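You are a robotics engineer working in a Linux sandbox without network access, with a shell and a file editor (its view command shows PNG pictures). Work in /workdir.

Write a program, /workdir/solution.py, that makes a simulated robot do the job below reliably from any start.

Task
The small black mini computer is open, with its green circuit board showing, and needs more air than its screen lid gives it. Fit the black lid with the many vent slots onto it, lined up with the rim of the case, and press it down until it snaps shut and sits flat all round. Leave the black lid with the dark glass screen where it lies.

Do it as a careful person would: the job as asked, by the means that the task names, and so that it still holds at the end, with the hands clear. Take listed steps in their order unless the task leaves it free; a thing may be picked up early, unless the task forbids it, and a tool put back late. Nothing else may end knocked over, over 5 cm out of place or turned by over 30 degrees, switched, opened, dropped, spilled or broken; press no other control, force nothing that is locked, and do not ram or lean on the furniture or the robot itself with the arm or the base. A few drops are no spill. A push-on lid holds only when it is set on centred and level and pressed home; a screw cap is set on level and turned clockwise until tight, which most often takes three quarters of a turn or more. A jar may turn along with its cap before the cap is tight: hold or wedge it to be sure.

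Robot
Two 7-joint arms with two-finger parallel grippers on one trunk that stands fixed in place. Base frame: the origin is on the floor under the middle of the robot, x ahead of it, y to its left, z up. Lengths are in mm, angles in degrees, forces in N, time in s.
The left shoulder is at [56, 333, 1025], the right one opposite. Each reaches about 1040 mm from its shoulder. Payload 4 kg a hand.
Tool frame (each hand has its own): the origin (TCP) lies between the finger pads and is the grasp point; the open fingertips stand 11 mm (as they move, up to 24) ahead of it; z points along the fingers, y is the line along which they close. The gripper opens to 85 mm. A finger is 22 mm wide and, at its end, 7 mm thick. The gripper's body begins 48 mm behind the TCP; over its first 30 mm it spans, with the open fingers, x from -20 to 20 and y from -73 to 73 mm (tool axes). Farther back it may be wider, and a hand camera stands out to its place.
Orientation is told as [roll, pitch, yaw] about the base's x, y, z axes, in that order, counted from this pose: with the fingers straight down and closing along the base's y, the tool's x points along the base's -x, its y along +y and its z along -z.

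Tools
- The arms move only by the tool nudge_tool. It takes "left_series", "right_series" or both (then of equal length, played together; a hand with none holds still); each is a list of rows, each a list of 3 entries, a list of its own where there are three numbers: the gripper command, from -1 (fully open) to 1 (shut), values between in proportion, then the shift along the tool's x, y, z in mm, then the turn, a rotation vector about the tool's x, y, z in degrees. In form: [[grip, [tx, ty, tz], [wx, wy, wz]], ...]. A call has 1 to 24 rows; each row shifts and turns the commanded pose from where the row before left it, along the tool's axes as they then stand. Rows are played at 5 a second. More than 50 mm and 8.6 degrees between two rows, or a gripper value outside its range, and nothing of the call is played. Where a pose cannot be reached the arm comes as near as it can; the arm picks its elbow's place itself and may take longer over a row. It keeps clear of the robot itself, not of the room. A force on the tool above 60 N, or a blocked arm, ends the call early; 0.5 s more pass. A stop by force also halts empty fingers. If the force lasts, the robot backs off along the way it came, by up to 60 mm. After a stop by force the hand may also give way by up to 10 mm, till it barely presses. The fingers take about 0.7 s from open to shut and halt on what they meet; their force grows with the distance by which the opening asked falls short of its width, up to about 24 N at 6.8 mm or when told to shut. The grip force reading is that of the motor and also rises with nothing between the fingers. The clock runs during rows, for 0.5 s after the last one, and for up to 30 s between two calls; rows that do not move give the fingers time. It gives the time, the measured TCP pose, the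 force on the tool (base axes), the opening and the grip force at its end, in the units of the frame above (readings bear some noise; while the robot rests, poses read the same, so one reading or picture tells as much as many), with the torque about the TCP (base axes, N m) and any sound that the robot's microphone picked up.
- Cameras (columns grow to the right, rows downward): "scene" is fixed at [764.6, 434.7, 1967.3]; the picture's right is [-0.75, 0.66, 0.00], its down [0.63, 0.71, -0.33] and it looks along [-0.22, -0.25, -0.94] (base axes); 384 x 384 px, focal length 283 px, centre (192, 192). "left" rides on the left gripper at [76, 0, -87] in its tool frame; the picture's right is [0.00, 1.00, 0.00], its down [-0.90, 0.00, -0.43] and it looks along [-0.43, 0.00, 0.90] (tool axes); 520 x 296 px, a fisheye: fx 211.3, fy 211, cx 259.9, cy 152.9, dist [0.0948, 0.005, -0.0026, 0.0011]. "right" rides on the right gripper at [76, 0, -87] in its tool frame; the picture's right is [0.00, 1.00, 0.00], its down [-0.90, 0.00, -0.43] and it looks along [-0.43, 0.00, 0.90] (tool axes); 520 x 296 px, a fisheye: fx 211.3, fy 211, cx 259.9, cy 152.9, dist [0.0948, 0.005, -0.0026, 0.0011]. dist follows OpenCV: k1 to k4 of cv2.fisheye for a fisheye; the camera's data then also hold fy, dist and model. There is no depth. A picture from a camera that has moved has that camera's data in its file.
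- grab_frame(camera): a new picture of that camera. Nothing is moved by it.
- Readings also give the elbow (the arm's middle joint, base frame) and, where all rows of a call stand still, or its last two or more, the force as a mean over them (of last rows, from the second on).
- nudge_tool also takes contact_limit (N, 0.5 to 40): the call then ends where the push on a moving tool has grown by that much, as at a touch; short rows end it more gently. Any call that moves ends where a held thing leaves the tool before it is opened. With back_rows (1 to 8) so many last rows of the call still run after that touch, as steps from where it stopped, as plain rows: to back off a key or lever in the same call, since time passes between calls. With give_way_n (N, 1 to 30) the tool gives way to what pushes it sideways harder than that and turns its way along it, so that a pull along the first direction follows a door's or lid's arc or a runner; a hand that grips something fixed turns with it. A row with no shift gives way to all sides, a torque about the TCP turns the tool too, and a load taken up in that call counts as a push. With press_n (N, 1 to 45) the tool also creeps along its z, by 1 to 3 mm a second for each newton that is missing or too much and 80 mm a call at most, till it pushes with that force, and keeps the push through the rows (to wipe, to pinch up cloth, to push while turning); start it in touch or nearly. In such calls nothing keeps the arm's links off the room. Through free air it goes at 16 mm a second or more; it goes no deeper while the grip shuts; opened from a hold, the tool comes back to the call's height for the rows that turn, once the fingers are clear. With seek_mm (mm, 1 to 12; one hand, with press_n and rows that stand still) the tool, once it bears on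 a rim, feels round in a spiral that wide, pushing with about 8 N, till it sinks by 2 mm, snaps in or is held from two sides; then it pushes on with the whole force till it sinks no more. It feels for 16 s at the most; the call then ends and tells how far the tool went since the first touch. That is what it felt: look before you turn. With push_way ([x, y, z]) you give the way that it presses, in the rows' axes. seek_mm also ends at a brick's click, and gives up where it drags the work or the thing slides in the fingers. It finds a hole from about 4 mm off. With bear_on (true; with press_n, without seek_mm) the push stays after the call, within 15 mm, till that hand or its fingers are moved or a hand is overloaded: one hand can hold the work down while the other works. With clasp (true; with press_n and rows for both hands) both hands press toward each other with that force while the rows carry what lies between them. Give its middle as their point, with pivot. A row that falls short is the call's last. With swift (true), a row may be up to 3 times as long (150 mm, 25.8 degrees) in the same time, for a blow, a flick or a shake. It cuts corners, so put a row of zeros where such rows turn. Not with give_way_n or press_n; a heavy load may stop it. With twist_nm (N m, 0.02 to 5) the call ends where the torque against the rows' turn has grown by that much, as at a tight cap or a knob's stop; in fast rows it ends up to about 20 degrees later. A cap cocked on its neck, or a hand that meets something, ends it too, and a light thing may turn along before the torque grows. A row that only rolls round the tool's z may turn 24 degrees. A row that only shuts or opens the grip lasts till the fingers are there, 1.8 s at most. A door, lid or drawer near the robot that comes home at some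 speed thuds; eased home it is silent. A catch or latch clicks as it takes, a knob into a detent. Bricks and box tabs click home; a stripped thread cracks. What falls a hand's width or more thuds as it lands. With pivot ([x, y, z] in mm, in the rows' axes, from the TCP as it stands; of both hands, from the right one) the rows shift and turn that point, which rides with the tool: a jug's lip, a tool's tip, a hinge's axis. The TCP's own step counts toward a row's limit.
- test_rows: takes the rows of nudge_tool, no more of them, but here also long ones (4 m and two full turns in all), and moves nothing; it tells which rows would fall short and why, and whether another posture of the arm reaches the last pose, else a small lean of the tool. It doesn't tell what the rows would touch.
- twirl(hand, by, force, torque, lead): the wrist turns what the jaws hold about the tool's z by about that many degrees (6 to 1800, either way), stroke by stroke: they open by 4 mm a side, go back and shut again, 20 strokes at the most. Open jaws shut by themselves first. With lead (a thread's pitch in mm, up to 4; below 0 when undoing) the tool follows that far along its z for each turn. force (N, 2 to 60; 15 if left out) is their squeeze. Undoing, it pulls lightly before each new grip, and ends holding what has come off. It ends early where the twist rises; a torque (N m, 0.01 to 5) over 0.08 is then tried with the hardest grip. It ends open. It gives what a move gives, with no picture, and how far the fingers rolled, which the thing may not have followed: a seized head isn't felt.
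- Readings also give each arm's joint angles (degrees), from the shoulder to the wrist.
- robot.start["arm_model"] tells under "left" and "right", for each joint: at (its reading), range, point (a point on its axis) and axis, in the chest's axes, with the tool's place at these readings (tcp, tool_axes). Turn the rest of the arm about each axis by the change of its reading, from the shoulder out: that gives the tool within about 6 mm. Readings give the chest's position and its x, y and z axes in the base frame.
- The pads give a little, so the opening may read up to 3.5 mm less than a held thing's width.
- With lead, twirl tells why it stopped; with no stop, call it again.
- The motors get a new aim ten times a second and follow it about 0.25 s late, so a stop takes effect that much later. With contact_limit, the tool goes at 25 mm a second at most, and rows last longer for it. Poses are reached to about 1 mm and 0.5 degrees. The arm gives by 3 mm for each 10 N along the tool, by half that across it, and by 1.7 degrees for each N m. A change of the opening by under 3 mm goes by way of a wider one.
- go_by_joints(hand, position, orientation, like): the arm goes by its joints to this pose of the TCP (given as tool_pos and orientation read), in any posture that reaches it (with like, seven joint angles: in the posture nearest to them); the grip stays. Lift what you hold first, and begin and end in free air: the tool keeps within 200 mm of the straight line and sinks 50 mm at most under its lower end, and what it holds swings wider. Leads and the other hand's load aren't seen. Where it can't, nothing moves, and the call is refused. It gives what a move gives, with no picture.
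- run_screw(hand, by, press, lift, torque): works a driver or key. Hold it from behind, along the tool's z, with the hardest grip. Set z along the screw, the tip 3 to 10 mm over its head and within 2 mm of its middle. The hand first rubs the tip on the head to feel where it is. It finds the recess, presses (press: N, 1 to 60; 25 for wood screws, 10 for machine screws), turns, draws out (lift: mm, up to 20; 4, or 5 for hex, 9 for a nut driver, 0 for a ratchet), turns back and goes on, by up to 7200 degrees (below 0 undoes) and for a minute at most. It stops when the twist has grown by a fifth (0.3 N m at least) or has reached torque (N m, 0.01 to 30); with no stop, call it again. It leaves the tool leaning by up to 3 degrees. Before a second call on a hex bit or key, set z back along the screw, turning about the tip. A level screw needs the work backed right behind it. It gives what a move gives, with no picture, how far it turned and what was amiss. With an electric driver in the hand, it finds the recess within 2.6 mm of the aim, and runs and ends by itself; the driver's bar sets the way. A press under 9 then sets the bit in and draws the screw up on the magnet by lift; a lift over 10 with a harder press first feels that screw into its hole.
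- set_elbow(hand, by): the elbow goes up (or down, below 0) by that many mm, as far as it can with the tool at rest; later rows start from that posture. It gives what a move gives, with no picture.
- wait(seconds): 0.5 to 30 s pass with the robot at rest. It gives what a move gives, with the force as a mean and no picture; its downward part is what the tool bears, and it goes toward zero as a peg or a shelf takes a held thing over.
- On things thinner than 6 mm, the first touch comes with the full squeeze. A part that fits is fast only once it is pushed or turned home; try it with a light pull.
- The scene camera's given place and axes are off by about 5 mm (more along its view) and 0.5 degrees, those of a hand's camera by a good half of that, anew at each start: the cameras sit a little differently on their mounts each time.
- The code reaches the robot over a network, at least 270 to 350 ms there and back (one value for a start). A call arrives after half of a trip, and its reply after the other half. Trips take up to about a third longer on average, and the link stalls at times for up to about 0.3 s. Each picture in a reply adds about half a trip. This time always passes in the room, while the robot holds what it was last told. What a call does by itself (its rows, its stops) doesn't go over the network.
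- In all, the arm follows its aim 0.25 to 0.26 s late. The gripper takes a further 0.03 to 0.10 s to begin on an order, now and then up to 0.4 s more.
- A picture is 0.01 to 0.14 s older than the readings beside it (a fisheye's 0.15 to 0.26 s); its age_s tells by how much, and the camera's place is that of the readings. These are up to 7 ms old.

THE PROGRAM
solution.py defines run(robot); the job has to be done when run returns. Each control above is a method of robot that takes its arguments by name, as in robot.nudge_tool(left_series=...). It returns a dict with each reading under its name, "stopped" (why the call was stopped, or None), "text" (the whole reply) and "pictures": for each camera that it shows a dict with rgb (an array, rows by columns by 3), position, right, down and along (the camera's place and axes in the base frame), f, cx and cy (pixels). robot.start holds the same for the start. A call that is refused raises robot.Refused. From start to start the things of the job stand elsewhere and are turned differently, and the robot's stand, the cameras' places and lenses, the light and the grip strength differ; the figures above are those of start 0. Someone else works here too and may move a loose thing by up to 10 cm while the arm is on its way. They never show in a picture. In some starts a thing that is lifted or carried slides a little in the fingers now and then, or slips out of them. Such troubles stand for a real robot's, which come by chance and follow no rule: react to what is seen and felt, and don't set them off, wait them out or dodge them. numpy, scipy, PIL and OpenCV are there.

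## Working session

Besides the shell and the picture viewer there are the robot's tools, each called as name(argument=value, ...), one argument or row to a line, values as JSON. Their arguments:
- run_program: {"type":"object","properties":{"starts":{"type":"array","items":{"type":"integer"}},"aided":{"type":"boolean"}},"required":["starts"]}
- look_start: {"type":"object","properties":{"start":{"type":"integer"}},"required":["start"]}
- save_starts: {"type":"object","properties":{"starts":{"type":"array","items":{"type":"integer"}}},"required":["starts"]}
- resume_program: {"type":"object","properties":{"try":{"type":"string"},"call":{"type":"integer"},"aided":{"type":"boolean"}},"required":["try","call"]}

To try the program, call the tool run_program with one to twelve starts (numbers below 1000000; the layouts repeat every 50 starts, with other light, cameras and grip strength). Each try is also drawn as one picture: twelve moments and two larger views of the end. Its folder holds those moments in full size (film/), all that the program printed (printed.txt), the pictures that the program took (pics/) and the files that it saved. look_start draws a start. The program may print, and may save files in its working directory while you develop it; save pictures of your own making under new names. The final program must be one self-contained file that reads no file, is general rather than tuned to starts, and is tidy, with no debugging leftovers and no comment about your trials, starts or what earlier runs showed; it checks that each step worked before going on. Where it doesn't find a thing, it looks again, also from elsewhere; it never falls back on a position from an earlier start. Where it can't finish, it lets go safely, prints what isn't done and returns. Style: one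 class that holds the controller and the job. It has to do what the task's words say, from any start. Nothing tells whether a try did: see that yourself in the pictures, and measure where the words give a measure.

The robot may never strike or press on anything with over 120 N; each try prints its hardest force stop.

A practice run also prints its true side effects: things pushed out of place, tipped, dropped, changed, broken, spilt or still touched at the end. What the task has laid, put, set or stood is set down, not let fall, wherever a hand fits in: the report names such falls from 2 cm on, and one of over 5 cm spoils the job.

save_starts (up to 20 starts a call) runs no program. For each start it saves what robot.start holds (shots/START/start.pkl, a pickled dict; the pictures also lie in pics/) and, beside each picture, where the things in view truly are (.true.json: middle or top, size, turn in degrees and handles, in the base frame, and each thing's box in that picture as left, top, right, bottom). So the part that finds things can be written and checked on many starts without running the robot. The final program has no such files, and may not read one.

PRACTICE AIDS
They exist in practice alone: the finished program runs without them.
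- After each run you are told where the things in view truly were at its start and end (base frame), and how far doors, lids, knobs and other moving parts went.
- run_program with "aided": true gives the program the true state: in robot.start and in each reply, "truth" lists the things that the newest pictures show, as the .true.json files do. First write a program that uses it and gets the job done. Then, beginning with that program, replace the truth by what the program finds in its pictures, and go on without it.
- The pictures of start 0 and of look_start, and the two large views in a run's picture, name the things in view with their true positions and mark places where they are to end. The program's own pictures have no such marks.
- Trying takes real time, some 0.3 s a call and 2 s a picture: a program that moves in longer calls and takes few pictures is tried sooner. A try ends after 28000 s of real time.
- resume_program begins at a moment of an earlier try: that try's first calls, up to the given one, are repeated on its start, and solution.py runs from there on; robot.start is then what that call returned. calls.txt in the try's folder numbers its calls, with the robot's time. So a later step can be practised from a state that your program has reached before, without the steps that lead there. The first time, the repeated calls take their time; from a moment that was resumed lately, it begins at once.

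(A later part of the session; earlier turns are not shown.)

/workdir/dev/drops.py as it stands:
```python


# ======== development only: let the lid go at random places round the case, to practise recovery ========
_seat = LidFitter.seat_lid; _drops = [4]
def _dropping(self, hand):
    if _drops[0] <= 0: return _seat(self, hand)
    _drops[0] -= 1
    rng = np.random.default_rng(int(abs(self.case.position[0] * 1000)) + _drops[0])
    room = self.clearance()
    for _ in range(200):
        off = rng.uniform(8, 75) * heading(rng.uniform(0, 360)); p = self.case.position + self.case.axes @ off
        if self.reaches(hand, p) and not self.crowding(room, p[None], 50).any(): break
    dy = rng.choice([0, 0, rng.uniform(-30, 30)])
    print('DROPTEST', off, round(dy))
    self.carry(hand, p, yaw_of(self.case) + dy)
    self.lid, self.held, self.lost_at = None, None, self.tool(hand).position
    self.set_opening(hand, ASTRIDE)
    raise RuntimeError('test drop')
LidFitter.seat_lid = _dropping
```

```bash
cd /workdir && sed -n 1,520p dev/main.py
```

```text
"""Fit the vented lid onto the open mini computer and press it until it snaps shut.

Lengths are in mm, angles in degrees and forces in N; places are in the base frame.
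"""
from collections import namedtuple

import cv2
import numpy as np
from scipy.ndimage import gaussian_filter1d, map_coordinates
from scipy.optimize import least_squares, minimize
from scipy.spatial.transform import Rotation

HANDS = ("right", "left")
UP = np.array([0.0, 0.0, 1.0])
COUNTER = 900.0                        # height of the counter top
LID = np.array([61.2, 88.0, 5.2])      # width, length and height of the vented lid
CASE = np.array([61.6, 88.0, 25.4])    # the same of the computer's open case
RIM = COUNTER + CASE[2]                # height of the case's rim
CATCH = 1.5                            # the lid rests this far over the rim until it snaps
CARRY = COUNTER + 34.0                 # height of the lid's underside on its way
WORK_TOP = COUNTER + 62.0              # highest TCP at which the tool has to stand upright
OPEN, ASTRIDE, HOOK, SHUT = 85.0, 74.0, 26.0, 0.0   # openings of the gripper

# The vent slots stand in staggered rows: their spacing, and where the rows meet along the lid.
SLOT_PITCH = 6.0
SLOT_ROWS = (-37.3, -20.9, -7.6, 3.4, 12.6, 19.9, 25.6, 30.1, 33.4, 35.9)
SLOTTED = 0.25                         # least agreement with them that marks the vented lid

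CELL = 2.0                             # side of a cell in the plan of the counter
PLAN = np.stack(np.meshgrid(np.arange(380, 1080, CELL), np.arange(-600, 700, CELL),
                            indexing="ij"), -1)

# How far a fit may shift and turn something along and about its own x, y and z.
FIXED = np.zeros(6)
LYING = np.array([10.0, 10.0, 0.0, 0.0, 0.0, 10.0])
PINCHED = np.array([0.5, 5.0, 1.0, 5.0, 0.3, 0.5])
MOUNTED = np.array([2.0, 2.0, 2.0, 0.3, 0.3, 0.3])

Pose = namedtuple("Pose", "position axes")
Box = namedtuple("Box", "position axes size")
View = namedtuple("View", "position axes rgb grey grooves focal middle dist blind")
Edges = namedtuple("Edges", "points pixels normals expected")


# ---------------------------------------------------------------- geometry

def turn(vector):
    return Rotation.from_rotvec(vector, degrees=True).as_matrix()


def turn_of(matrix):
    return Rotation.from_matrix(matrix).as_rotvec(degrees=True)


def wrap(angle, period=360.0):
    return (angle + period / 2) % period - period / 2


def bearing(vector):
    return np.degrees(np.arctan2(vector[1], vector[0]))


def heading(angle):
    return turn(angle * UP)[:, 0]


def apart(a, b):
    """Distance between places, seen from above."""
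    return np.linalg.norm(a[..., :2] - b[..., :2], axis=-1)


def upright(angle):
    """Tool axes with the fingers straight down and the camera towards this bearing."""
    return turn(angle * UP) @ np.diag([1.0, -1.0, -1.0])


def lying(size, place, yaw, foot=COUNTER):
    return Box(np.array([place[0], place[1], foot + size[2] / 2]), turn(yaw * UP), size)


def yaw_of(thing):
    return bearing(thing.axes[:, 0])


def tilt_of(thing):
    return np.degrees(np.arccos(min(abs(thing.axes[2, 2]), 1.0)))


def shifted(thing, offset):
    return thing._replace(position=thing.position + offset)


def nudged(thing, change):
    """The thing shifted and turned in its own axes."""
    return thing._replace(position=thing.position + thing.axes @ change[:3],
                          axes=thing.axes @ turn(change[3:]))


def reversed_ends(box):
    return box._replace(axes=box.axes @ turn(180 * UP))


def grown(box, margin):
    return box._replace(size=box.size + 2 * margin)


def into_frame(frame, thing):
    return thing._replace(position=(thing.position - frame.position) @ frame.axes,
                          axes=frame.axes.T @ thing.axes)


def out_of_frame(frame, thing):
    return thing._replace(position=frame.position + frame.axes @ thing.position,
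                          axes=frame.axes @ thing.axes)


def lattice(half_width, half_length, height):
    """Points 1 mm apart on a level oblong about the z axis."""
    x, y = np.mgrid[-half_width:half_width + 1, -half_length:half_length + 1]
    return np.dstack([x, y, np.full(x.shape, float(height))])


def outside(box, places):
    """How far places lie outside the box's footprint (below 0: inside)."""
    beyond = np.abs((places - box.position[:2]) @ box.axes[:2, :2]) - box.size[:2] / 2
    return np.linalg.norm(np.maximum(beyond, 0), axis=-1) + np.minimum(beyond.max(-1), 0)


def tip_ahead(gap):
    """How far the fingertips stand ahead of the TCP: they swing on links as they shut."""
    return np.sqrt(57.15 ** 2 - (gap / 2 - 4.9) ** 2) - 32.2 - 1.3 * max(0, 1 - gap / 60)


def gripper_boxes(tool, gap):
    """The palm, pads and links that stand in the view of a hand's camera."""
    tip = tip_ahead(gap)
    parts = [([0, 0, -90], [54, 156, 66])]
    for side in (-1, 1):
        parts.append(([0, side * (gap / 2 + 5), tip - 19], [28, 16, 44]))
        parts.append(([0, side * (gap / 2 + 14), tip - 57], [42, 38, 42]))
    return [out_of_frame(tool, Box(np.array(middle), np.eye(3), np.array(size)))
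            for middle, size in parts]


# ---------------------------------------------------------------- pictures

def view_of(picture):
    """A picture with its camera, its colours scaled so that the counter is white.

    Its grooves are the thin, darker lines on dark things.
    """
    rgb = np.asarray(picture["rgb"], np.float32)
    grey = rgb.mean(2)
    low, high = np.percentile(grey, [80, 95])
    rgb = rgb / np.maximum(rgb[(grey >= low) & (grey <= high)].mean(0), 1)
    grey = rgb.mean(2)
    around = cv2.morphologyEx(grey, cv2.MORPH_CLOSE, np.ones((5, 5)))
    grooves = np.minimum((around - grey) / (around + 0.03), 0.3) * (around < 0.5)
    axes = np.array([picture["right"], picture["down"], picture["along"]], float).T
    return View(np.array(picture["position"], float), turn(turn_of(axes)),
                rgb, grey, cv2.GaussianBlur(grooves, (0, 0), 0.7),
                np.array([picture["f"], picture.get("fy", picture["f"])]),
                np.array([picture["cx"], picture["cy"]]) - 0.5, picture.get("dist"), [])


def project(view, points):
    local = (points - view.position) @ view.axes
    if view.dist is None:
        return view.middle + view.focal * local[..., :2] / local[..., 2:]
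    radius = np.hypot(local[..., 0], local[..., 1]) + 1e-9
    angle = np.arctan2(radius, local[..., 2])
    bent = angle * np.polyval(np.r_[view.dist[::-1], 1.0], angle ** 2)
    return view.middle + view.focal * local[..., :2] * (bent / radius)[..., None]


def visible(view, points):
    """Which points are in the picture, on a line of sight that meets no blind box."""
    pixels = project(view, points)
    extent = np.array(view.rgb.shape[1::-1])
    seen = ((pixels > 3) & (pixels < extent - 4)).all(-1)
    if view.dist is not None:
        seen &= np.linalg.norm(pixels - view.middle, axis=-1) < 0.48 * extent[0]
    for box in view.blind:
        eye = (view.position - box.position) @ box.axes
        ray = (points - view.position) @ box.axes + 1e-9
        a, b = (-box.size / 2 - eye) / ray, (box.size / 2 - eye) / ray
        enters, leaves = np.minimum(a, b).max(-1), np.maximum(a, b).min(-1)
        seen &= (enters > leaves) | (leaves < 0)
    return seen


def ignoring(view, box):
    return view._replace(blind=view.blind + [box])


def sample(image, pixels):
    return map_coordinates(image, [pixels[..., 1], pixels[..., 0]], order=1, mode="nearest")


def plan_view(view, height):
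    """The picture laid onto the plan at this height, evenly lit, and the cells it covers."""
    points = np.dstack([PLAN, np.full(PLAN.shape[:2], height)])
    pixels = project(view, points).astype(np.float32)
    seen = visible(view, points)
    rgb = cv2.remap(view.rgb, pixels[..., 0], pixels[..., 1], cv2.INTER_LINEAR) * seen[..., None]
    light = cv2.morphologyEx(cv2.blur(rgb.mean(2), (5, 5)), cv2.MORPH_CLOSE, np.ones((71, 71)))
    return rgb / np.clip(cv2.blur(light, (21, 21)), 0.7, 1.05)[..., None], seen


def chart(view, parts):
    """For each cell of the plan, how far it is from other things and from the counter's edge."""
    rgb = cv2.blur(plan_view(view, COUNTER)[0], (3, 3))
    grey = rgb.mean(2)
    bare = (grey > 0.68) & (np.ptp(rgb, axis=2) < 0.11 * grey)
    outlines, _ = cv2.findContours(cv2.erode(np.uint8(bare), None), cv2.RETR_EXTERNAL,
                                   cv2.CHAIN_APPROX_SIMPLE)
    counter = cv2.fillConvexPoly(np.zeros(bare.shape, np.uint8),
                                 cv2.convexHull(max(outlines, key=cv2.contourArea)), 1)
    for part in parts:
        bare |= outside(part, PLAN) < 7 + (part.position[2] + part.size[2] / 2 - COUNTER) / 4
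    bare = cv2.morphologyEx(bare | 1 - counter, cv2.MORPH_CLOSE, np.ones((3, 3)))
    return [cv2.distanceTransform(cells, cv2.DIST_L2, 5) * CELL for cells in (bare, counter)]


def roughness(view, box):
    """Contrast on the box's top: tells slots from glass where they are too fine to count."""
    points = box.position + lattice(24, 32, box.size[2] / 2) @ box.axes.T
    top = sample(view.grey, project(view, points))
    return (top - cv2.GaussianBlur(top, (0, 0), 6))[4:-4, 4:-4].std() / (top.mean() + 0.01)


def candidates(view, size):
    """Dark oblongs that may be the case (green inside) or the vented lid, the best first."""
    rgb, seen = plan_view(view, COUNTER + 0.6 * size[2])
    red, green, blue = np.moveaxis(rgb, 2, 0)
    board = np.clip((green - red - 0.04) / 0.06, 0, 1) * (green > blue - 0.02)
    board = cv2.GaussianBlur(board, (0, 0), 20 / CELL)
    dark = np.clip((0.7 - rgb.mean(2)) / 0.25, 0, 1) * seen
    dark = (cv2.morphologyEx(dark, cv2.MORPH_CLOSE, np.ones((9, 9))) - 0.5) * seen

    patch = PLAN[:69, :69] - PLAN[34, 34]
    yaws = np.arange(0, 180, 5)
    matches = []
    for yaw in yaws:
        beyond = outside(lying(size, (0, 0), yaw), patch)
        inside, ring = beyond < 0, (beyond > 1) & (beyond < 9)
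        matches.append(cv2.filter2D(dark, -1, inside / inside.sum() - ring / ring.sum()))
    score, best = np.max(matches, 0), np.argmax(matches, 0)
    score += 3 * np.minimum(board, 0.25) - 0.7 if size is CASE else -2 * board

    found = []
    while score.max() > 0.4 and len(found) < 3:
        cell = np.unravel_index(np.argmax(score), score.shape)
        box = lying(size, PLAN[cell], yaws[best[cell]])
        found.append((score[cell] + 3 * min(roughness(view, box), 0.12), box))
        score[apart(PLAN, PLAN[cell]) < 55] = 0
    return [box for _, box in sorted(found, key=lambda entry: -entry[0])]


def slot_pattern(points):
    """The lid's top at points in its own axes: 1 in a slot, -1 between two, 0 round them."""
    across, row = points[..., 0] / SLOT_PITCH, np.searchsorted(SLOT_ROWS, points[..., 1])
    slotted = (row > 0) & (row < len(SLOT_ROWS)) & (np.abs(across) < 4 + row % 2 / 2)
    return np.float32(-np.cos(np.pi * (2 * across + row)) * slotted)


def dark_pattern(points):
    """Weights at points in the lid's own axes: above 0 on the lid, below 0 just round it."""
    beyond = outside(lying(LID, (0, 0), 0), points[..., :2])
    inside, border, ring = beyond < 0, np.abs(beyond + 2) < 2, np.abs(beyond - 2) < 2
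    return np.float32(inside / inside.sum() + border / border.sum() - ring / ring.sum()) / 2


def slot_match(view, lid):
    """How well the slots of a supposed lid agree with the view, from 0 to 1.

    A patch in which the counter shines through the slots counts too, but for less.
    """
    points = lattice(27, 36, LID[2] / 2)[1:, 1::2]
    pattern = slot_pattern(points)
    seen = sample(view.grooves, project(view, lid.position + points @ lid.axes.T))
    patches = ((seen - seen.mean()) * pattern).reshape(3, 18, 4, 9).mean((1, 3))
    return np.maximum(patches, -0.6 * patches).mean() / (seen.std() * pattern.std() + 0.002)


def darkness(view, points):
    """From 1 where points look black to -1 where they look bright; 0 where they are hidden."""
    return np.clip(4.8 - 10 * sample(view.grey, project(view, points)), -1, 1) * visible(view, points)


def find_level_lid(view, place):
    """The level lid, at any height around a place, whose slots and shape suit the view best."""
    planes, found = {}, []
    for foot in COUNTER + np.arange(-13, 33, 6.5):
        points = lattice(110, 110, foot + LID[2]) + place * (1 - UP)
        planes[foot] = np.dstack([sample(view.grooves, project(view, points)), darkness(view, points)])
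    for yaw in range(0, 360, 3):
        points = lattice(54, 54, 0) @ turn(yaw * UP)
        pattern = np.dstack([slot_pattern(points) / 200, dark_pattern(points)])
        for foot, plane in planes.items():
            _, score, _, cell = cv2.minMaxLoc(cv2.matchTemplate(plane, pattern, cv2.TM_CCORR))
            found.append((score, place[:2] + cell[::-1] - (110 - 54), yaw, foot))
    return lying(LID, *max(found, key=lambda entry: entry[0])[1:])


def locate_lid(view, place):
    """The lid around a place, however it lies, or None; needs no bright ground behind it."""
    points = lattice(35, 48, 0).reshape(-1, 3)[::3]
    weights = dark_pattern(points)

    def merit(lid):
        sunk = COUNTER - lid.position[2] + np.abs(lid.axes[2]) @ LID / 2
        return (slot_match(view, lid) + darkness(view, lid.position + points @ lid.axes.T) @ weights
                - 0.02 * max(sunk, 0))

    def climb(start):
        simplex = np.vstack([np.zeros(6), np.diag([1.0, 2.0, 4.0, 8.0, 8.0, 2.0])])
        return nudged(start, minimize(
            lambda change: -merit(nudged(start, change)), np.zeros(6), method="Nelder-Mead",
            options={"initial_simplex": simplex, "xatol": 0.3, "fatol": 1e-3}).x)

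    level = find_level_lid(view, place)
    ray = level.position - view.position
    halfway = shifted(level, ray * (COUNTER + 16 - level.position[2]) / ray[2])
    if max(merit(level), merit(halfway)) < 0.7:
        return None
    tipped = [nudged(halfway, np.array([0, 0, 0, *tilt, 0]))
              for tilt in ((18, 0), (-18, 0), (0, 24), (0, -24))]
    lid = climb(level)
    if slot_match(view, lid) < 0.6:
        lid = max(lid, *map(climb, tipped + [reversed_ends(box) for box in tipped]), key=merit)
    return max((climb(shifted(lid, k * SLOT_PITCH / 2 * lid.axes[:, 0])) for k in range(-2, 3)),
               key=merit)


def outline(box, eye):
    """Points on the box's outline as seen from the eye, and its direction, in box axes."""
    half = box.size / 2
    eye = (eye - box.position) @ box.axes
    points, directions = [], []
    for k in np.flatnonzero(half > 4):
        i, j = (k + 1) % 3, (k + 2) % 3
        rounding = 0.5 if k == 2 else 0.0
        for a, b in ((-1, -1), (-1, 1), (1, -1), (1, 1)):
            if (a * eye[i] > half[i]) != (b * eye[j] > half[j]):
                line = np.zeros((int(half[k]) - 3, 3))
                line[:, i], line[:, j] = a * (half[i] - rounding), b * (half[j] - rounding)
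                line[:, k] = np.linspace(4 - half[k], half[k] - 4, len(line))
                points.extend(line)
                directions.extend([np.eye(3)[k]] * len(line))
    return np.array(points), np.array(directions)


def find_edges(view, box, reach):
    """Steps from dark to bright within so many pixels of the box's outline."""
    local, directions = outline(box, view.position)
    points = box.position + local @ box.axes.T
    seen = visible(view, points)
    pixels = project(view, points)
    along = project(view, points + directions @ box.axes.T) - pixels
    along /= np.linalg.norm(along, axis=1, keepdims=True) + 1e-9
    normals = along[:, ::-1] * [1, -1]
    normals *= np.sign(((pixels - project(view, box.position)) * normals).sum(1))[:, None]

    blur = max(0.8, reach / 8)
    steps = np.arange(-reach - 3 * blur, reach + 3 * blur, 0.1)
    across = pixels[:, None] + steps[None, :, None] * normals[:, None]
    profile = np.mean([sample(view.grey, across + k * along[:, None]) for k in (-1, 0, 1)], 0)
    lit = seen & (profile.max(1) > 0.45)
    # The logarithm favours the black wall over its shadow; linear light places it truly.
    profile = np.log(profile + 0.15) / 2 if reach > 3 else profile ** 2
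    slope = gaussian_filter1d(profile, 10 * blur, axis=1, order=1) * 25 * np.hypot(blur, 1)
    peak = np.argmax(slope * (np.abs(steps) <= reach) * (1 - 0.3 * (steps / reach) ** 2), axis=1)
    good = seen & (slope[np.arange(len(peak)), peak] > 0.1) & (np.abs(steps[peak]) < reach - 0.2)
    pixels = pixels + steps[peak, None] * normals
    return Edges(local[good], pixels[good], normals[good], max(lit.sum(), 0.65 * seen.sum(), 35))


def fit_box(views, guess, freedom, mount_freedom=FIXED):
    """Fit a dark box's outline to the views of one camera, and that camera's mount with it.

    Gives the box, the change of the mount and the least share of the outline found in a view.
    """
    scale = np.r_[freedom, mount_freedom, 0.2]
    free = np.flatnonzero(scale)

    def unpack(values):
        change = np.zeros(len(scale))
        change[free] = values * scale[free]
        return nudged(guess, change[:6]), change[6:12], change[12]

    def errors(values, found):
        box, mount, bloom = unpack(values)
        drawn = [project(nudged(view, mount), box.position + edges.points @ box.axes.T)
                 for view, edges in zip(views, found)]
        return [((edges.pixels - pixels) * edges.normals).sum(1) - bloom
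                for edges, pixels in zip(found, drawn)]

    def misfit(values, found, tolerance):
        error = np.concatenate(errors(values, found)) / tolerance
        return np.r_[tolerance * np.sign(error) * np.sqrt(np.log1p(error ** 2)), values]

    def refine(reaches):
        values = np.zeros(len(free))
        for reach in reaches:
            box, mount, _ = unpack(values)
            found = [find_edges(nudged(view, mount), box, reach) for view in views]
            values = least_squares(misfit, values, args=(found, reach / 4), max_nfev=20).x
        return *unpack(values)[:2], min(np.sum(np.abs(error) < 1.2) / edges.expected
                                        for error, edges in zip(errors(values, found), found))

    return max(map(refine, ((12, 7, 4, 2), (3, 3, 2))), key=lambda fit: fit[2])


def vents(views, box):
    """How plainly the box shows the vent slots in the best of the views, either end first."""
    return max(slot_match(view, lid) for view in views for lid in (box, reversed_ends(box)))


def recognise(view, guess):
    """The part that lies on the counter at or around the guessed place, or None."""
    def confirmed(start):
        box, _, share = fit_box([view], start, LYING)
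        if 0.4 < share < 0.95:
            box, _, share = fit_box([view], box, LYING)
        return box if share > (0.7 if box.size is CASE else 0.85) else None

    def likeness(box):
        return vents([view], box) if box.size is LID else -apart(box.position, guess.position)

    return confirmed(guess) or max(filter(None, map(confirmed, candidates(view, guess.size))),
                                   key=likeness, default=None)


# ---------------------------------------------------------------- the job

class LidFitter:
    """Drives the two arms and does the job."""

    def __init__(self, robot):
        self.robot = robot
        self.readings = robot.start
        self.aim = {hand: self.tool(hand) for hand in HANDS}    # commanded tool poses
        self.opening = dict.fromkeys(HANDS, OPEN)
        self.camera = {}          # pose of each hand's camera in its tool frame
        self.calibrated = set()
        self.shoulder = {}
        for hand in HANDS:
            view = into_frame(self.tool(hand), view_of(robot.start["pictures"][hand]))
            self.camera[hand] = Pose(view.position, view.axes)
            model = robot.start["arm_model"][hand]
            joints = np.array(model["point"])
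            self.shoulder[hand] = robot.start["chest position"] + np.r_[joints[0, :2], joints[1, 2]]
        self.arm_length = np.linalg.norm(np.diff(joints[1::2], axis=0), axis=1).sum() - 5
        self.hand_length = np.linalg.norm(model["tcp"] - joints[5])
        rise = WORK_TOP + self.hand_length - self.shoulder[hand][2]
        self.upright_reach = np.sqrt(self.arm_length ** 2 - rise ** 2)
        self.lid = self.case = None    # as last measured
        self.held = None               # the lid in the frame of the tool that holds it
        self.lost_at = None            # where the lid was last known to be
        self.room = self.brink = None  # each cell's distance from other things and from the edge
        self.scene_offset = np.zeros(3)
        self.displaced = np.zeros(3)   # how far the computer has been pushed
        self.fumbles = 0               # grasps in a row that have failed
        self.barred = []               # sides from which a push has failed
        self.pressed = self.snapped = self.flat = False

    # ---- readings and moves

    def tool(self, hand):
        angles = Rotation.from_euler("xyz", self.readings[f"{hand}_orientation"], degrees=True)
        return Pose(np.array(self.readings[f"{hand}_tool_pos"], float),
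                    angles.as_matrix() @ upright(180))

    def gap(self, hand):
        return self.readings[f"{hand}_finger_gap"]

    def outward(self, hand, place):
        return bearing(place[:2] - self.shoulder[hand][:2])

    def nearest_hand(self, box):
        return min(HANDS, key=lambda hand: apart(box.position, self.shoulder[hand]))

    def reaches(self, hand, places, margin=0.0):
        """Whether the hand can work at these places with its tool upright."""
        return apart(places, self.shoulder[hand]) <= self.upright_reach - margin

    def beyond_reach(self, hand, places):
        return np.maximum(apart(places, self.shoulder[hand]) - self.upright_reach + 6, 0)

    def lengthwise(self, hand, box):
        """The bearing along the box that keeps the wrist in the middle of its range."""
        outward = self.outward(hand, box.position)
        return outward + wrap(yaw_of(box) + 90 - outward, 180)

    def crosswise(self, hand, box):
        return self.lengthwise(hand, box._replace(axes=turn(90 * UP) @ box.axes))

    def leaning(self, hand, point, offset, angle, towards, spare=0.0):
        """The pose that brings a point of the tool to a point of the room, or None.

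        The fingers slant towards the given bearing no more than the arm's length asks.
        """
        for lean in range(46):
            axes = turn(lean * np.cross(heading(towards), UP)) @ upright(angle)
            position = point - axes @ offset
            wrist = position - self.hand_length * axes[:, 2]
            if np.linalg.norm(wrist - self.shoulder[hand]) <= self.arm_length - spare:
                return Pose(position, axes)
        return None

    def play(self, hand, poses, **options):
        """Send the tool through the poses; gives why it stopped early, or None."""
        grip = 1 - 2 * self.opening[hand] / OPEN
        for first in range(0, len(poses), 24):
            chain = [self.aim[hand]] + poses[first:first + 24]
            steps = [into_frame(a, b) for a, b in zip(chain, chain[1:])]
            rows = [[grip, step.position.tolist(), turn_of(step.axes).tolist()] for step in steps]
            self.readings = self.robot.nudge_tool(**{f"{hand}_series": rows}, **options)
            self.snapped |= "snap" in str(self.readings.get("heard"))
```

```bash
cd /workdir && sed -n 520,1100p dev/main.py
```

```text
            self.snapped |= "snap" in str(self.readings.get("heard"))
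            stopped = self.readings["stopped"]
            if "out of reach" in self.readings["text"]:
                stopped = stopped or "the arm fell short"
            if stopped and "row's line" in stopped:
                way = chain[-1].position - chain[0].position
                gone = (self.tool(hand).position - chain[0].position) @ way / (way @ way + 1e-9)
                self.aim[hand] = shifted(chain[0], gone * way)
            elif stopped or "press_n" in options:
                self.aim[hand] = self.tool(hand)
            else:
                self.aim[hand] = chain[-1]
            if self.held and self.gap(hand) < LID[0] - 4:
                self.lid, self.held, self.lost_at = None, None, self.tool(hand).position
                raise RuntimeError("the lid slipped out of the fingers")
            if stopped:
                return stopped
        return None

    def path(self, hand, goal, step):
        """Poses on the straight way to the goal; the wrist rolls the way its range allows."""
        start = self.aim[hand]
        outward = [self.outward(hand, pose.position) for pose in (start, goal)]
        roll = [wrap(yaw_of(pose) - out) for pose, out in zip((start, goal), outward)]
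        spin = outward[1] + roll[1] - outward[0] - roll[0]
        rest = turn_of(goal.axes @ (start.axes @ turn(-spin * UP)).T)
        way = goal.position - start.position
        count = int(max(np.linalg.norm(way) / step, (abs(spin) + np.linalg.norm(rest)) / 8)) + 1
        return [Pose(start.position + t * way, turn(t * rest) @ start.axes @ turn(-t * spin * UP))
                for t in np.arange(1, count + 1) / count]

    def glide(self, hand, goal, step=35.0):
        """Move through free air and come to rest."""
        stopped = self.play(hand, self.path(hand, goal, step) + [goal])
        if stopped:
            raise RuntimeError(f"the {hand} hand did not get through: {stopped}")

    def feel(self, hand, goal, step=1.0, force=4.0):
        """Move slowly until something pushes back; tells whether something did."""
        return self.play(hand, self.path(hand, goal, step), contact_limit=force) is not None

    def settle(self, hand, goal):
        """Make up for the little by which the tool has stopped short of the goal."""
        for _ in range(3):
            error = goal.position - self.tool(hand).position
            if abs(error[2]) < 0.4 and np.linalg.norm(error) < 1:
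                return
            self.play(hand, [shifted(self.aim[hand], error)] * 2)

    def rise(self, hand, height):
        """Go straight up until the fingertips are at least this high."""
        climb = height + tip_ahead(self.gap(hand)) - self.aim[hand].position[2]
        if climb > 0:
            self.play(hand, self.path(hand, shifted(self.aim[hand], climb * UP), 6.0))

    def set_opening(self, hand, opening):
        self.opening[hand] = opening
        self.play(hand, [self.aim[hand]] * 2)

    def park(self, hand):
        """Bring the hand back beside the trunk, with the elbow straight up."""
        shoulder = self.shoulder[hand]
        home = Pose(np.array([shoulder[0] + 290, 1.3 * shoulder[1], COUNTER + 200]), upright(0))
        if np.linalg.norm(self.aim[hand].position - home.position) < 1:
            return
        if self.aim[hand].position[2] < COUNTER + 170:
            self.play(hand, self.path(hand, home, 40.0))
        self.readings = self.robot.go_by_joints(hand=hand, position=home.position.tolist(),
                                                orientation=[0, 0, 180],
                                                like=[-19, 0, 0, 95, 0, 85, 0])
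        self.aim[hand] = self.tool(hand) if self.readings["stopped"] else home

    # ---- looking

    def picture(self, hand):
        view = view_of(self.robot.grab_frame(camera=hand)["pictures"][hand])
        camera = out_of_frame(self.tool(hand), self.camera[hand])
        return view._replace(position=camera.position, axes=camera.axes,
                             blind=gripper_boxes(self.tool(hand), self.gap(hand)))

    def look(self, hand, box, distance, angle, ahead=46.0):
        """A picture of the box from above, with the camera towards this bearing.

        Unless the box is put less far ahead of the fingers, its glossy walls stay out of sight.
        """
        self.park(HANDS[1 - HANDS.index(hand)])
        top = box.position + UP * box.size[2] / 2
        pose = self.leaning(hand, top, np.array([ahead, 0, distance]), angle,
                            self.outward(hand, top), spare=8)
        if pose is None:
            raise RuntimeError("the place to be looked at is too far away")
        self.opening[hand] = OPEN
        self.glide(hand, pose)
        return self.picture(hand)

    def inspect(self, hand, guess):
        """Measure a part from close by; gives None if it is not around the guessed place.

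        A hand's first measurement also finds how its camera sits, from views all round.
        """
        outward = self.outward(hand, guess.position)
        for _ in range(3):
            views = [self.look(hand, guess, 120, outward)]
            box = recognise(views[0], lying(guess.size, guess.position, yaw_of(guess)))
            if box is None and guess.size is LID:
                box = locate_lid(ignoring(views[0], grown(self.case, 1.5)), guess.position)
                return box and self.inspect_raised(hand, box)
            if box is None:
                return None
            guess, fresh = box, hand not in self.calibrated
            across, along = self.crosswise(hand, guess), self.lengthwise(hand, guess)
            side = np.copysign(90, along - outward)
            for angle in (outward - side, outward + side, along) if fresh else (along,):
                views.append(self.look(hand, guess, 55, angle))
            box, mount, share = fit_box(views, guess, LYING, MOUNTED if fresh else FIXED)
            if share > 0.65:
                slots = vents([nudged(view, mount) for view in views], box)
                if box.size is LID and slots < SLOTTED:
                    slots = vents([self.look(hand, box, 55, across, ahead=-15)], box)
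                if (slots < SLOTTED) == (box.size is LID):
                    return None
                self.camera[hand] = nudged(self.camera[hand], mount)
                self.calibrated.add(hand)
                return box
        return None

    def inspect_raised(self, hand, guess):
        """Measure a lid that lies on or against something; gives None if it is not there."""
        for angle, ahead in ((self.lengthwise(hand, guess), 46), (self.crosswise(hand, guess), 0)):
            view = ignoring(self.look(hand, guess, 55, angle, ahead), grown(self.case, 1.5))
            lid = locate_lid(view, guess.position)
            if lid and slot_match(view, lid) > SLOTTED:
                return lid
        return None

    def search(self, size, guesses):
        """Inspect the likely places of a part, then look over the counter with the hands."""
        sweep = [lying(size, (x, y), 0) for y in (-250, -50, 200, 400) for x in (640, 790)]
        for guess in guesses + sweep:
            hand = self.nearest_hand(guess)
            if self.reaches(hand, guess.position, margin=-270):
                box = self.inspect(hand, guess)
                if box:
                    return box
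        raise LookupError(f"the {'open computer' if size is CASE else 'vented lid'} was not found")

    def survey(self):
        """With the arms out of the way, find the parts not yet known and the bare counter."""
        for hand in HANDS:
            self.park(hand)
        scene = view_of(self.robot.grab_frame(camera="scene")["pictures"]["scene"])
        cases, lids = candidates(scene, CASE), candidates(scene, LID)
        nearby = [] if self.lost_at is None else [lying(LID, self.lost_at, 0)]
        self.case = self.case or self.search(CASE, cases)
        self.lid = self.lid or self.search(LID, nearby + lids)
        offsets = [(part.position - guess.position) * (1 - UP)
                   for part, guesses in ((self.case, cases), (self.lid, lids)) for guess in guesses
                   if apart(part.position, guess.position) < 20]
        if offsets and not self.stacked():
            self.scene_offset = np.mean(offsets, axis=0)
        self.room, self.brink = chart(shifted(scene, self.scene_offset), (self.case, self.lid))

    def remeasure(self, hand, box):
        """Measure a part just before it is touched; a part that has moved ends the step."""
        found = self.inspect(hand, box)
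        if box.size is CASE:
            self.case = found
        else:
            self.lid, self.lost_at = found, None
        if found is None or apart(found.position, box.position) > 10:
            raise RuntimeError("a part is not where it was expected")
        return found

    def see_held(self, hand):
        """Measure how the lid sits in the fingers; gives the view with the lid blanked out."""
        view, tool = self.picture(hand), self.tool(hand)
        lid = out_of_frame(tool, self.held)
        slid = max((nudged(lid, np.array([0, along, 0, pitch, 0, 0]))
                    for along in range(-24, 25, 2) for pitch in (-12, 0, 12)),
                   key=lambda box: vents([view], box))
        lid, _, share = max((fit_box([ignoring(view, grown(self.case, 1))], start, PINCHED)
                             for start in (lid, slid)), key=lambda fit: fit[2])
        if share > 0.6:
            self.held = into_frame(tool, lid)
        return ignoring(view, grown(out_of_frame(tool, self.held), 1.5))

    def stacked(self):
        """Whether the lid lies over some of the case."""
        return outside(self.case, PLAN[outside(self.lid, PLAN) < 0]).min() < -1

    def lined_up(self):
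        """Whether the lid lies level on the case and in line with its rim."""
        return (apart(self.lid.position, self.case.position) < 3 and tilt_of(self.lid) < 6
                and abs(wrap(yaw_of(self.lid) - yaw_of(self.case), 180)) < 1.5)

    # ---- planning

    def clearance(self, box):
        """For each cell, how far it is from this box and from the things besides the parts."""
        return np.clip(outside(box, PLAN), 0, self.room)

    @staticmethod
    def crowding(room, places, wanted):
        """By how much the room at each place falls short of what is wanted."""
        cells = np.moveaxis((places[..., :2] - PLAN[0, 0]) / CELL, -1, 0)
        return np.maximum(wanted - map_coordinates(room, cells, order=1), 0)

    def free_spot(self, hands, near):
        """A bare place for the lid that all these hands reach, or None."""
        room = np.minimum(self.clearance(self.case), self.brink - 10)
        for hand in hands:
            room[~self.reaches(hand, PLAN, margin=8)] = 0
        merit = np.minimum(room, 80) - 0.03 * apart(PLAN, near)
        cell = np.unravel_index(np.argmax(merit), merit.shape)
        return PLAN[cell] if room[cell] >= 58 else None

    def hemmed_in(self, places, wanted):
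        """By how much the room for a finger on either side falls short, with the lid there."""
        fingers = lattice(1, 1, 0).reshape(-1, 3) * [ASTRIDE / 2 + 3, 8, 0]
        fingers = places[..., None, :] + fingers @ turn(yaw_of(self.lid) * UP).T
        return self.crowding(self.clearance(self.case), fingers, wanted).max(-1)

    def graspable(self):
        """Whether the lid lies about level, on top of the case or with room beside it."""
        if self.lid.position[2] > RIM - 2:
            return tilt_of(self.lid) < 11
        return tilt_of(self.lid) < 6 and not self.hemmed_in(self.lid.position, 8)

    def standoff(self, hand):
        """A place for the held lid beside the case, from which the camera sees the case."""
        offsets = np.array([[-55, 0, 0], [-35, 70, 0], [-35, -70, 0]])
        places = self.case.position + offsets @ upright(self.lengthwise(hand, self.case)).T
        cost = (apart(places, self.aim[hand].position) + apart(places, self.case.position)
                + 2 * self.crowding(self.room, places, 60) + 4 * self.crowding(self.brink, places, 90)
                + 1000 * ~self.reaches(hand, places, margin=-3))
        return places[np.argmin(cost)]

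    def hook_pose(self, hand, box, edge, side, push):
        """The pose with two fingertips just behind this edge of the part, or None.

        The fingers slant away from the arm as much as the whole push needs.
        """
        far_side = abs(wrap(side - self.outward(hand, edge))) < 90
        angle = side if far_side else side + 180
        gain = apart(edge + push, self.shoulder[hand]) - apart(edge, self.shoulder[hand])
        pose = self.leaning(hand, edge, np.array([-11, 0, tip_ahead(HOOK)]), angle, angle,
                            spare=22 + max(gain, 0))
        if pose is None:
            return None
        lean, depth = np.radians(tilt_of(pose)), box.position[2] + box.size[2] / 2 - edge[2]
        back = depth * np.tan(lean) if far_side else 22 * np.cos(lean)
        return shifted(pose, back * heading(side))

    def plan_slide(self, hand, box, shortfall):
        """Choose the side to push a part from, and the push; shortfall rates where it may end.

        Gives the tool's pose at first touch, the direction in which that side faces, and the push.
        """
        other = self.lid if box.size is CASE else self.case
        room = self.room if self.snapped else self.clearance(other)
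        footprint = PLAN[outside(box, PLAN) < 0][::7]
        plans = []
        for k, sign in ((0, -1), (0, 1), (1, -1), (1, 1)):
            side = bearing(sign * box.axes[:, k])
            edge = box.position + sign * box.axes[:, k] * box.size[k] / 2
            edge[2] -= abs(box.axes[2, 1 - k]) * box.size[1 - k] / 2 + 1.3
            high = edge[2] > RIM - 3
            edge[2] = max(edge[2], (RIM if high else COUNTER) + 1.3)
            fingers = edge + (lattice(1, 1, 0).reshape(-1, 3) * [11, 19, 0] + [18, 0, 0]) @ turn(side * UP).T
            for slant in range(-20, 21, 5):
                lengths = np.arange(0.0, 260.0, 4.0)
                pushes = -lengths[:, None] * heading(side + slant)
                rubbing = self.crowding(self.room if high else room,
                                        fingers + pushes[:, None], 10).max(1)
                overlap = self.crowding(room, footprint + pushes[:, None, :2], 8)
                ends = box.position + pushes
                cost = (lengths + 0.3 * abs(slant) + 10 * shortfall(ends)
                        + 10 * self.crowding(self.brink, ends, 75)
                        + 25 * np.maximum.accumulate(rubbing) + 20 * overlap.max(1)
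                        + 2 * (np.maximum.accumulate(overlap.sum(1)) - overlap[0].sum()))[2:]
                push = pushes[2 + np.argmin(cost)]
                hook = self.hook_pose(hand, box, edge, side, push)
                if hook:
                    plans.append((cost.min() + tilt_of(hook), hook, heading(side), push))
        if not plans:
            raise LookupError("a part lies beyond the reach of the arms")
        return min(plans, key=lambda plan: plan[0] + 300 * sum(
            plan[2] @ side > 0.9 for side in self.barred))[1:]

    # ---- handling

    def slide(self, hand, box, shortfall):
        """Put two fingertips behind a part and push it over the counter; gives the push."""
        hook, away, push = self.plan_slide(hand, box, shortfall)
        behind = shifted(hook, (6 if tilt_of(box) < 1 else 9) * away)
        above = box.position[2] + np.abs(box.axes[2]) @ box.size / 2 + 16
        tips = behind.position[2] - tip_ahead(HOOK)
        self.opening[hand] = HOOK
        self.barred.append(away)
        self.glide(hand, shifted(behind, (max(above, CARRY) - tips) * UP), step=15)
        if self.feel(hand, shifted(behind, 5 * UP), step=3) or self.feel(hand, behind):
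            if self.aim[hand].position[2] > behind.position[2] + 2:
                raise RuntimeError("the fingers met something on their way behind a part")
            hook = shifted(hook, (self.aim[hand].position[2] - behind.position[2] + 0.5) * UP)
        blocked = self.feel(hand, shifted(hook, push), step=4, force=10)
        self.glide(hand, shifted(self.aim[hand], 4 * away + UP))
        self.rise(hand, max(above, CARRY))
        if blocked:
            raise RuntimeError("a part did not slide freely")
        return push

    def free_lid(self, hand):
        """Push the lid to where it lies flat, within reach and with room for the fingers."""
        before = self.remeasure(hand, self.lid)
        push = self.slide(hand, before, lambda places: (
            self.beyond_reach(hand, places) + self.hemmed_in(places, 16)))
        self.lid, self.lost_at = self.inspect(hand, shifted(before, push)), before.position
        if self.lid is None or apart(self.lid.position, before.position) < 3:
            raise RuntimeError("the lid did not follow the fingers")
        self.barred, self.fumbles = [], 0

    def move_case(self, hand, shortfall):
        """Push the computer, open or shut, and keep count of how far it has been moved."""
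        before = self.case if self.snapped else self.remeasure(hand, self.case)
        push = self.slide(hand, before, shortfall)
        if self.snapped:
            lid = self.inspect_raised(hand, shifted(self.lid, push))
            self.lid = lid or shifted(self.lid, push)
            self.case = lying(CASE, self.lid.position, yaw_of(self.lid))
        else:
            self.case = self.inspect(hand, shifted(before, push))
        self.displaced += self.case.position - before.position if self.case else push
        if self.case is None or apart(self.case.position, before.position) < 3:
            raise RuntimeError("the computer did not follow the fingers")
        self.barred = []

    def take_lid(self, hand):
        """Pinch the lid across its width, with the fingertips down at its lower edge."""
        lid = self.lid
        grasp = Pose(lid.position + UP * (tip_ahead(LID[0]) + 0.3 - LID[2] / 2),
                     upright(self.lengthwise(hand, lid)))
        self.opening[hand], self.fumbles = ASTRIDE, self.fumbles + 1
        self.glide(hand, shifted(grasp, 9 * UP), step=15)
        if self.feel(hand, grasp):
            raise RuntimeError("the fingers met something on their way round the lid")
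        self.settle(hand, grasp)
        self.set_opening(hand, LID[0] - 12)
        if abs(self.gap(hand) - LID[0]) > 2.5:
            self.set_opening(hand, ASTRIDE)
            raise RuntimeError("the fingers did not get hold of the lid")
        self.fumbles = 0
        self.held = Box(np.array([0, 0, into_frame(self.tool(hand), lid).position[2]]),
                        upright(90), LID)
        self.see_held(hand)
        self.rise(hand, CARRY)

    def holding_at(self, hand, lid):
        """The tool pose that brings the held lid to this place, either end first."""
        axes = turn((self.lengthwise(hand, lid) - 90) * UP) @ self.held.axes.T
        return Pose(lid.position - axes @ self.held.position, axes)

    def carry(self, hand, place, yaw):
        """Bring the lid over a place, low and as far as may be over bare counter."""
        goal = self.holding_at(hand, lying(LID, place, yaw, CARRY))
        start = self.aim[hand]
        vias = PLAN[::10, ::10][self.reaches(hand, PLAN[::10, ::10], margin=5)]
        room, cost = np.minimum(self.clearance(self.case), 2 * self.brink - 120), 0
        for end in (start.position[:2], goal.position[:2]):
            leg = np.linspace(vias, np.broadcast_to(end, vias.shape), 30)
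            cost += apart(vias, end) * (1 + self.crowding(room, leg, 60).mean(0) / 10)
        via = vias[np.argmin(cost)]
        legs = apart(via, start.position), apart(via, goal.position)
        if sum(legs) > apart(start.position, goal.position) + 5 and min(legs) > 30:
            direct = self.path(hand, goal, 5.0)
            midway = direct[int(len(direct) * legs[0] / sum(legs))]
            self.glide(hand, midway._replace(position=np.r_[via, goal.position[2]]), step=20)
        self.glide(hand, goal, step=20)

    def lower_lid(self, hand, lid):
        """Lower the held lid to this place until it bears; gives how far above the place."""
        self.see_held(hand)
        goal = self.holding_at(hand, lid)
        if not self.feel(hand, shifted(goal, 5 * UP), step=3):
            self.feel(hand, shifted(goal, -9 * UP), step=0.8)
        return self.tool(hand).position[2] - goal.position[2]

    def let_go(self, hand):
        self.lid, self.held = out_of_frame(self.tool(hand), self.held), None
        self.set_opening(hand, ASTRIDE)
        self.rise(hand, self.lid.position[2] + 12)

    def lay_aside(self, hand, spot):
        """Set the held lid down on a bare spot or, for want of one, where it was taken from."""
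        yaw = yaw_of(self.aim[hand]) + 90
        if spot is None:
            spot, yaw = self.lid.position, yaw_of(self.lid)
        self.carry(hand, spot, yaw)
        self.lower_lid(hand, lying(LID, spot, yaw))
        self.let_go(hand)

    def seat_lid(self, hand):
        """See that the case stands still, line the held lid up over it and set it on the catch."""
        for _ in range(3):
            self.carry(hand, self.standoff(hand), yaw_of(self.case))
            case = recognise(self.see_held(hand), self.case)
            if case is None:
                raise RuntimeError("the computer is not where it was")
            if apart(case.position, self.case.position) < 2:
                break
            self.case = case
            if not self.reaches(hand, case.position):
                raise RuntimeError("the computer has been moved out of reach")
        else:
            raise RuntimeError("the computer does not stand still")
        seat = lying(LID, self.case.position, yaw_of(self.case), RIM + CATCH)
        self.glide(hand, self.holding_at(hand, shifted(seat, 7 * UP)), step=15)
        if abs(self.lower_lid(hand, seat)) > 4.5:
            raise RuntimeError("the lid did not come to rest on the rim")
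        self.let_go(hand)
        self.lid, self.lost_at = self.inspect_raised(hand, self.lid), seat.position
        if self.lid is None or not self.lined_up():
            raise RuntimeError("the lid does not lie in line with the rim")

    def press_at(self, hand, along, force):
        """Press the lid this far along from its middle; gives its top's height under the press."""
        point = self.case.position + self.case.axes @ [0, along, CASE[2] / 2 + LID[2]]
        pose = self.leaning(hand, point, tip_ahead(SHUT) * UP, self.lengthwise(hand, self.case),
                            self.outward(hand, point))
        self.glide(hand, shifted(pose, 7 * UP), step=15)
        if not self.feel(hand, shifted(pose, -9 * UP)):
            raise RuntimeError("the fingertips did not find the lid")
        self.play(hand, [self.aim[hand]] * 8, press_n=force)
        tool = self.tool(hand)
        # The arm has given like a spring, so it has to rise by more than the clearance wanted.
        self.glide(hand, shifted(tool, (8 + 0.8 * force) * UP), step=4)
        self.aim[hand] = self.tool(hand)
        return tool.position[2] - np.abs(tool.axes[2]) @ [11, 7, tip_ahead(SHUT)]

    def press_lid(self, hand):
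        """Press the lid's middle until it snaps, then both ends, feeling whether they are down."""
        self.set_opening(hand, SHUT)
        for force in (22, 30, 38):
            if not self.snapped:
                self.press_at(hand, 0, force)
            if self.snapped:
                heights = [self.press_at(hand, along, force) for along in (-22, 22)]
                self.flat = max(heights) < RIM + LID[2] + 0.7 * CATCH
                if self.flat:
                    return
        raise RuntimeError("the lid did not go down all round")

    def fit_lid(self, hand):
        """With both parts within this hand's reach, put the lid on and press it shut."""
        if not self.stacked():
            self.remeasure(hand, self.case)
        self.remeasure(hand, self.lid)
        if not self.snapped and (self.pressed or not self.lined_up()):
            self.take_lid(hand)
            self.pressed = False
            self.seat_lid(hand)
        self.pressed = True
        self.press_lid(hand)

    # ---- the whole job

    def advance(self):
        """Do the next step that the state of things calls for."""
        self.survey()
        picker, fitter = self.nearest_hand(self.lid), self.nearest_hand(self.case)
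        able = [hand for hand in (fitter, picker)
                if self.reaches(hand, self.lid.position) and self.reaches(hand, self.case.position)]
        spot = self.free_spot(HANDS, (self.lid.position + self.case.position) / 2)
        puller = picker if spot is None else fitter
        if self.flat:
            home = self.case.position - self.displaced
            self.move_case(fitter, lambda places: np.maximum(apart(places, home) - 12, 0))
        elif self.snapped or (self.lined_up() and not self.pressed):
            self.fit_lid(fitter)
        elif self.fumbles > 1 or not (self.graspable() and self.reaches(picker, self.lid.position)):
            self.free_lid(picker)
        elif able:
            self.fit_lid(able[0])
        elif not self.reaches(puller, self.case.position) and not self.stacked():
            self.move_case(puller, lambda places: self.beyond_reach(puller, places))
        else:
            self.remeasure(picker, self.lid)
            self.take_lid(picker)
            self.lay_aside(picker, spot)

    def get_clear(self):
        """Set the lid down if it is still held, and raise the fingers above the parts."""
        hand = min(HANDS, key=lambda hand: self.aim[hand].position[2])
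        if self.held:
            self.rise(hand, CARRY)
            self.lay_aside(hand, self.free_spot([hand], self.aim[hand].position))
        self.rise(hand, CARRY + 16)

    def undone(self):
        """What is still to be done, in words, or None."""
        if not self.snapped:
            return "the vented lid is not snapped onto the computer"
        if not self.flat:
            return "the vented lid has snapped in but does not sit flat"
        if np.linalg.norm(self.displaced) > 35:
            return "the computer is shut but not back where it stood"
        return None

    def run(self):
        dead_ends = 0
        for _ in range(40):
            try:
                self.get_clear()
                self.advance()
            except (RuntimeError, LookupError, self.robot.Refused) as setback:
                dead_ends += isinstance(setback, LookupError) or self.snapped
                print(f"Setback: {setback}.")
            if dead_ends > 2 or not self.undone():
                break
        try:
            self.get_clear()
            for hand in HANDS:
                self.park(hand)
        except (RuntimeError, self.robot.Refused) as setback:
            print(f"The hands could not be drawn back: {setback}.")
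        print(f"Not done: {self.undone()}." if self.undone() else
              "The vented lid is snapped shut and sits flat on the computer.")


def run(robot):
    LidFitter(robot).run()
```

```bash
cd /workdir && sed -i 's/room = self.clearance()/room = self.room/' dev/drops.py && cat dev/main.py dev/debug.py > solution.py && python3 -c "import ast;ast.parse(open('solution.py').read())" && echo ok
```

```text
ok
```

run_program(
  starts=[9],
  aided=true,
)

```text
start 9: the program ran to its end; ended at 221 s after 102 calls; force stops 0; side effects: none; picture: runs/011_start9/film.png
truly, at the start (base frame, mm): black mini computer middle [613.0, 103.0, 913.0], turned 154.0 degrees; perforated lid middle [705.0, 37.0, 907.0], turned 3.0 degrees; wide window lid middle [708.0, 46.0, 902.0], turned 179.0 degrees; ribbed camera lid middle [772.0, 38.0, 912.0], turned 2.0 degrees; blue computer board middle [780.0, 149.0, 909.0], turned -2.0 degrees; camera box middle [772.0, 38.0, 907.0], turned 2.0 degrees; vented lid middle [780.0, -250.0, 902.0], turned 0.0 degrees; green controller board middle [811.0, 51.0, 902.0], turned 2.0 degrees; antenna middle [822.0, 145.0, 902.0], turned -12.0 degrees
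truly, at the end (base frame, mm): black mini computer middle [613.0, 102.0, 913.0], turned 154.0 degrees; crumb middle [586.0, 276.0, 901.0], turned 20.0 degrees
truly, parts that move: keyboard power switch slides from 0 (shut) to 4 (open) mm: -0 at the start, -0 to -0 on the way, -0 at the end; ok key slides from 0 (shut) to 1 (open) mm: -0 at the start, -0 to -0 on the way, -0 at the end; right click key slides from 0 (shut) to 1 (open) mm: -0 at the start, -0 to -0 on the way, -0 at the end; end key slides from 0 (shut) to 1 (open) mm: -0 at the start, -0 to -0 on the way, -0 at the end; help key slides from 0 (shut) to 1 (open) mm: -0 at the start, -0 to -0 on the way, -0 at the end; desktop key slides from 0 (shut) to 1 (open) mm: -0 at the start, -0 to -0 on the way, -0 at the end; search key slides from 0 (shut) to 1 (open) mm: -0 at the start, -0 to -0 on the way, -0 at the end; music key slides from 0 (shut) to 1 (open) mm: -0 at the start, -0 to -0 on the way, -0 at the end
```

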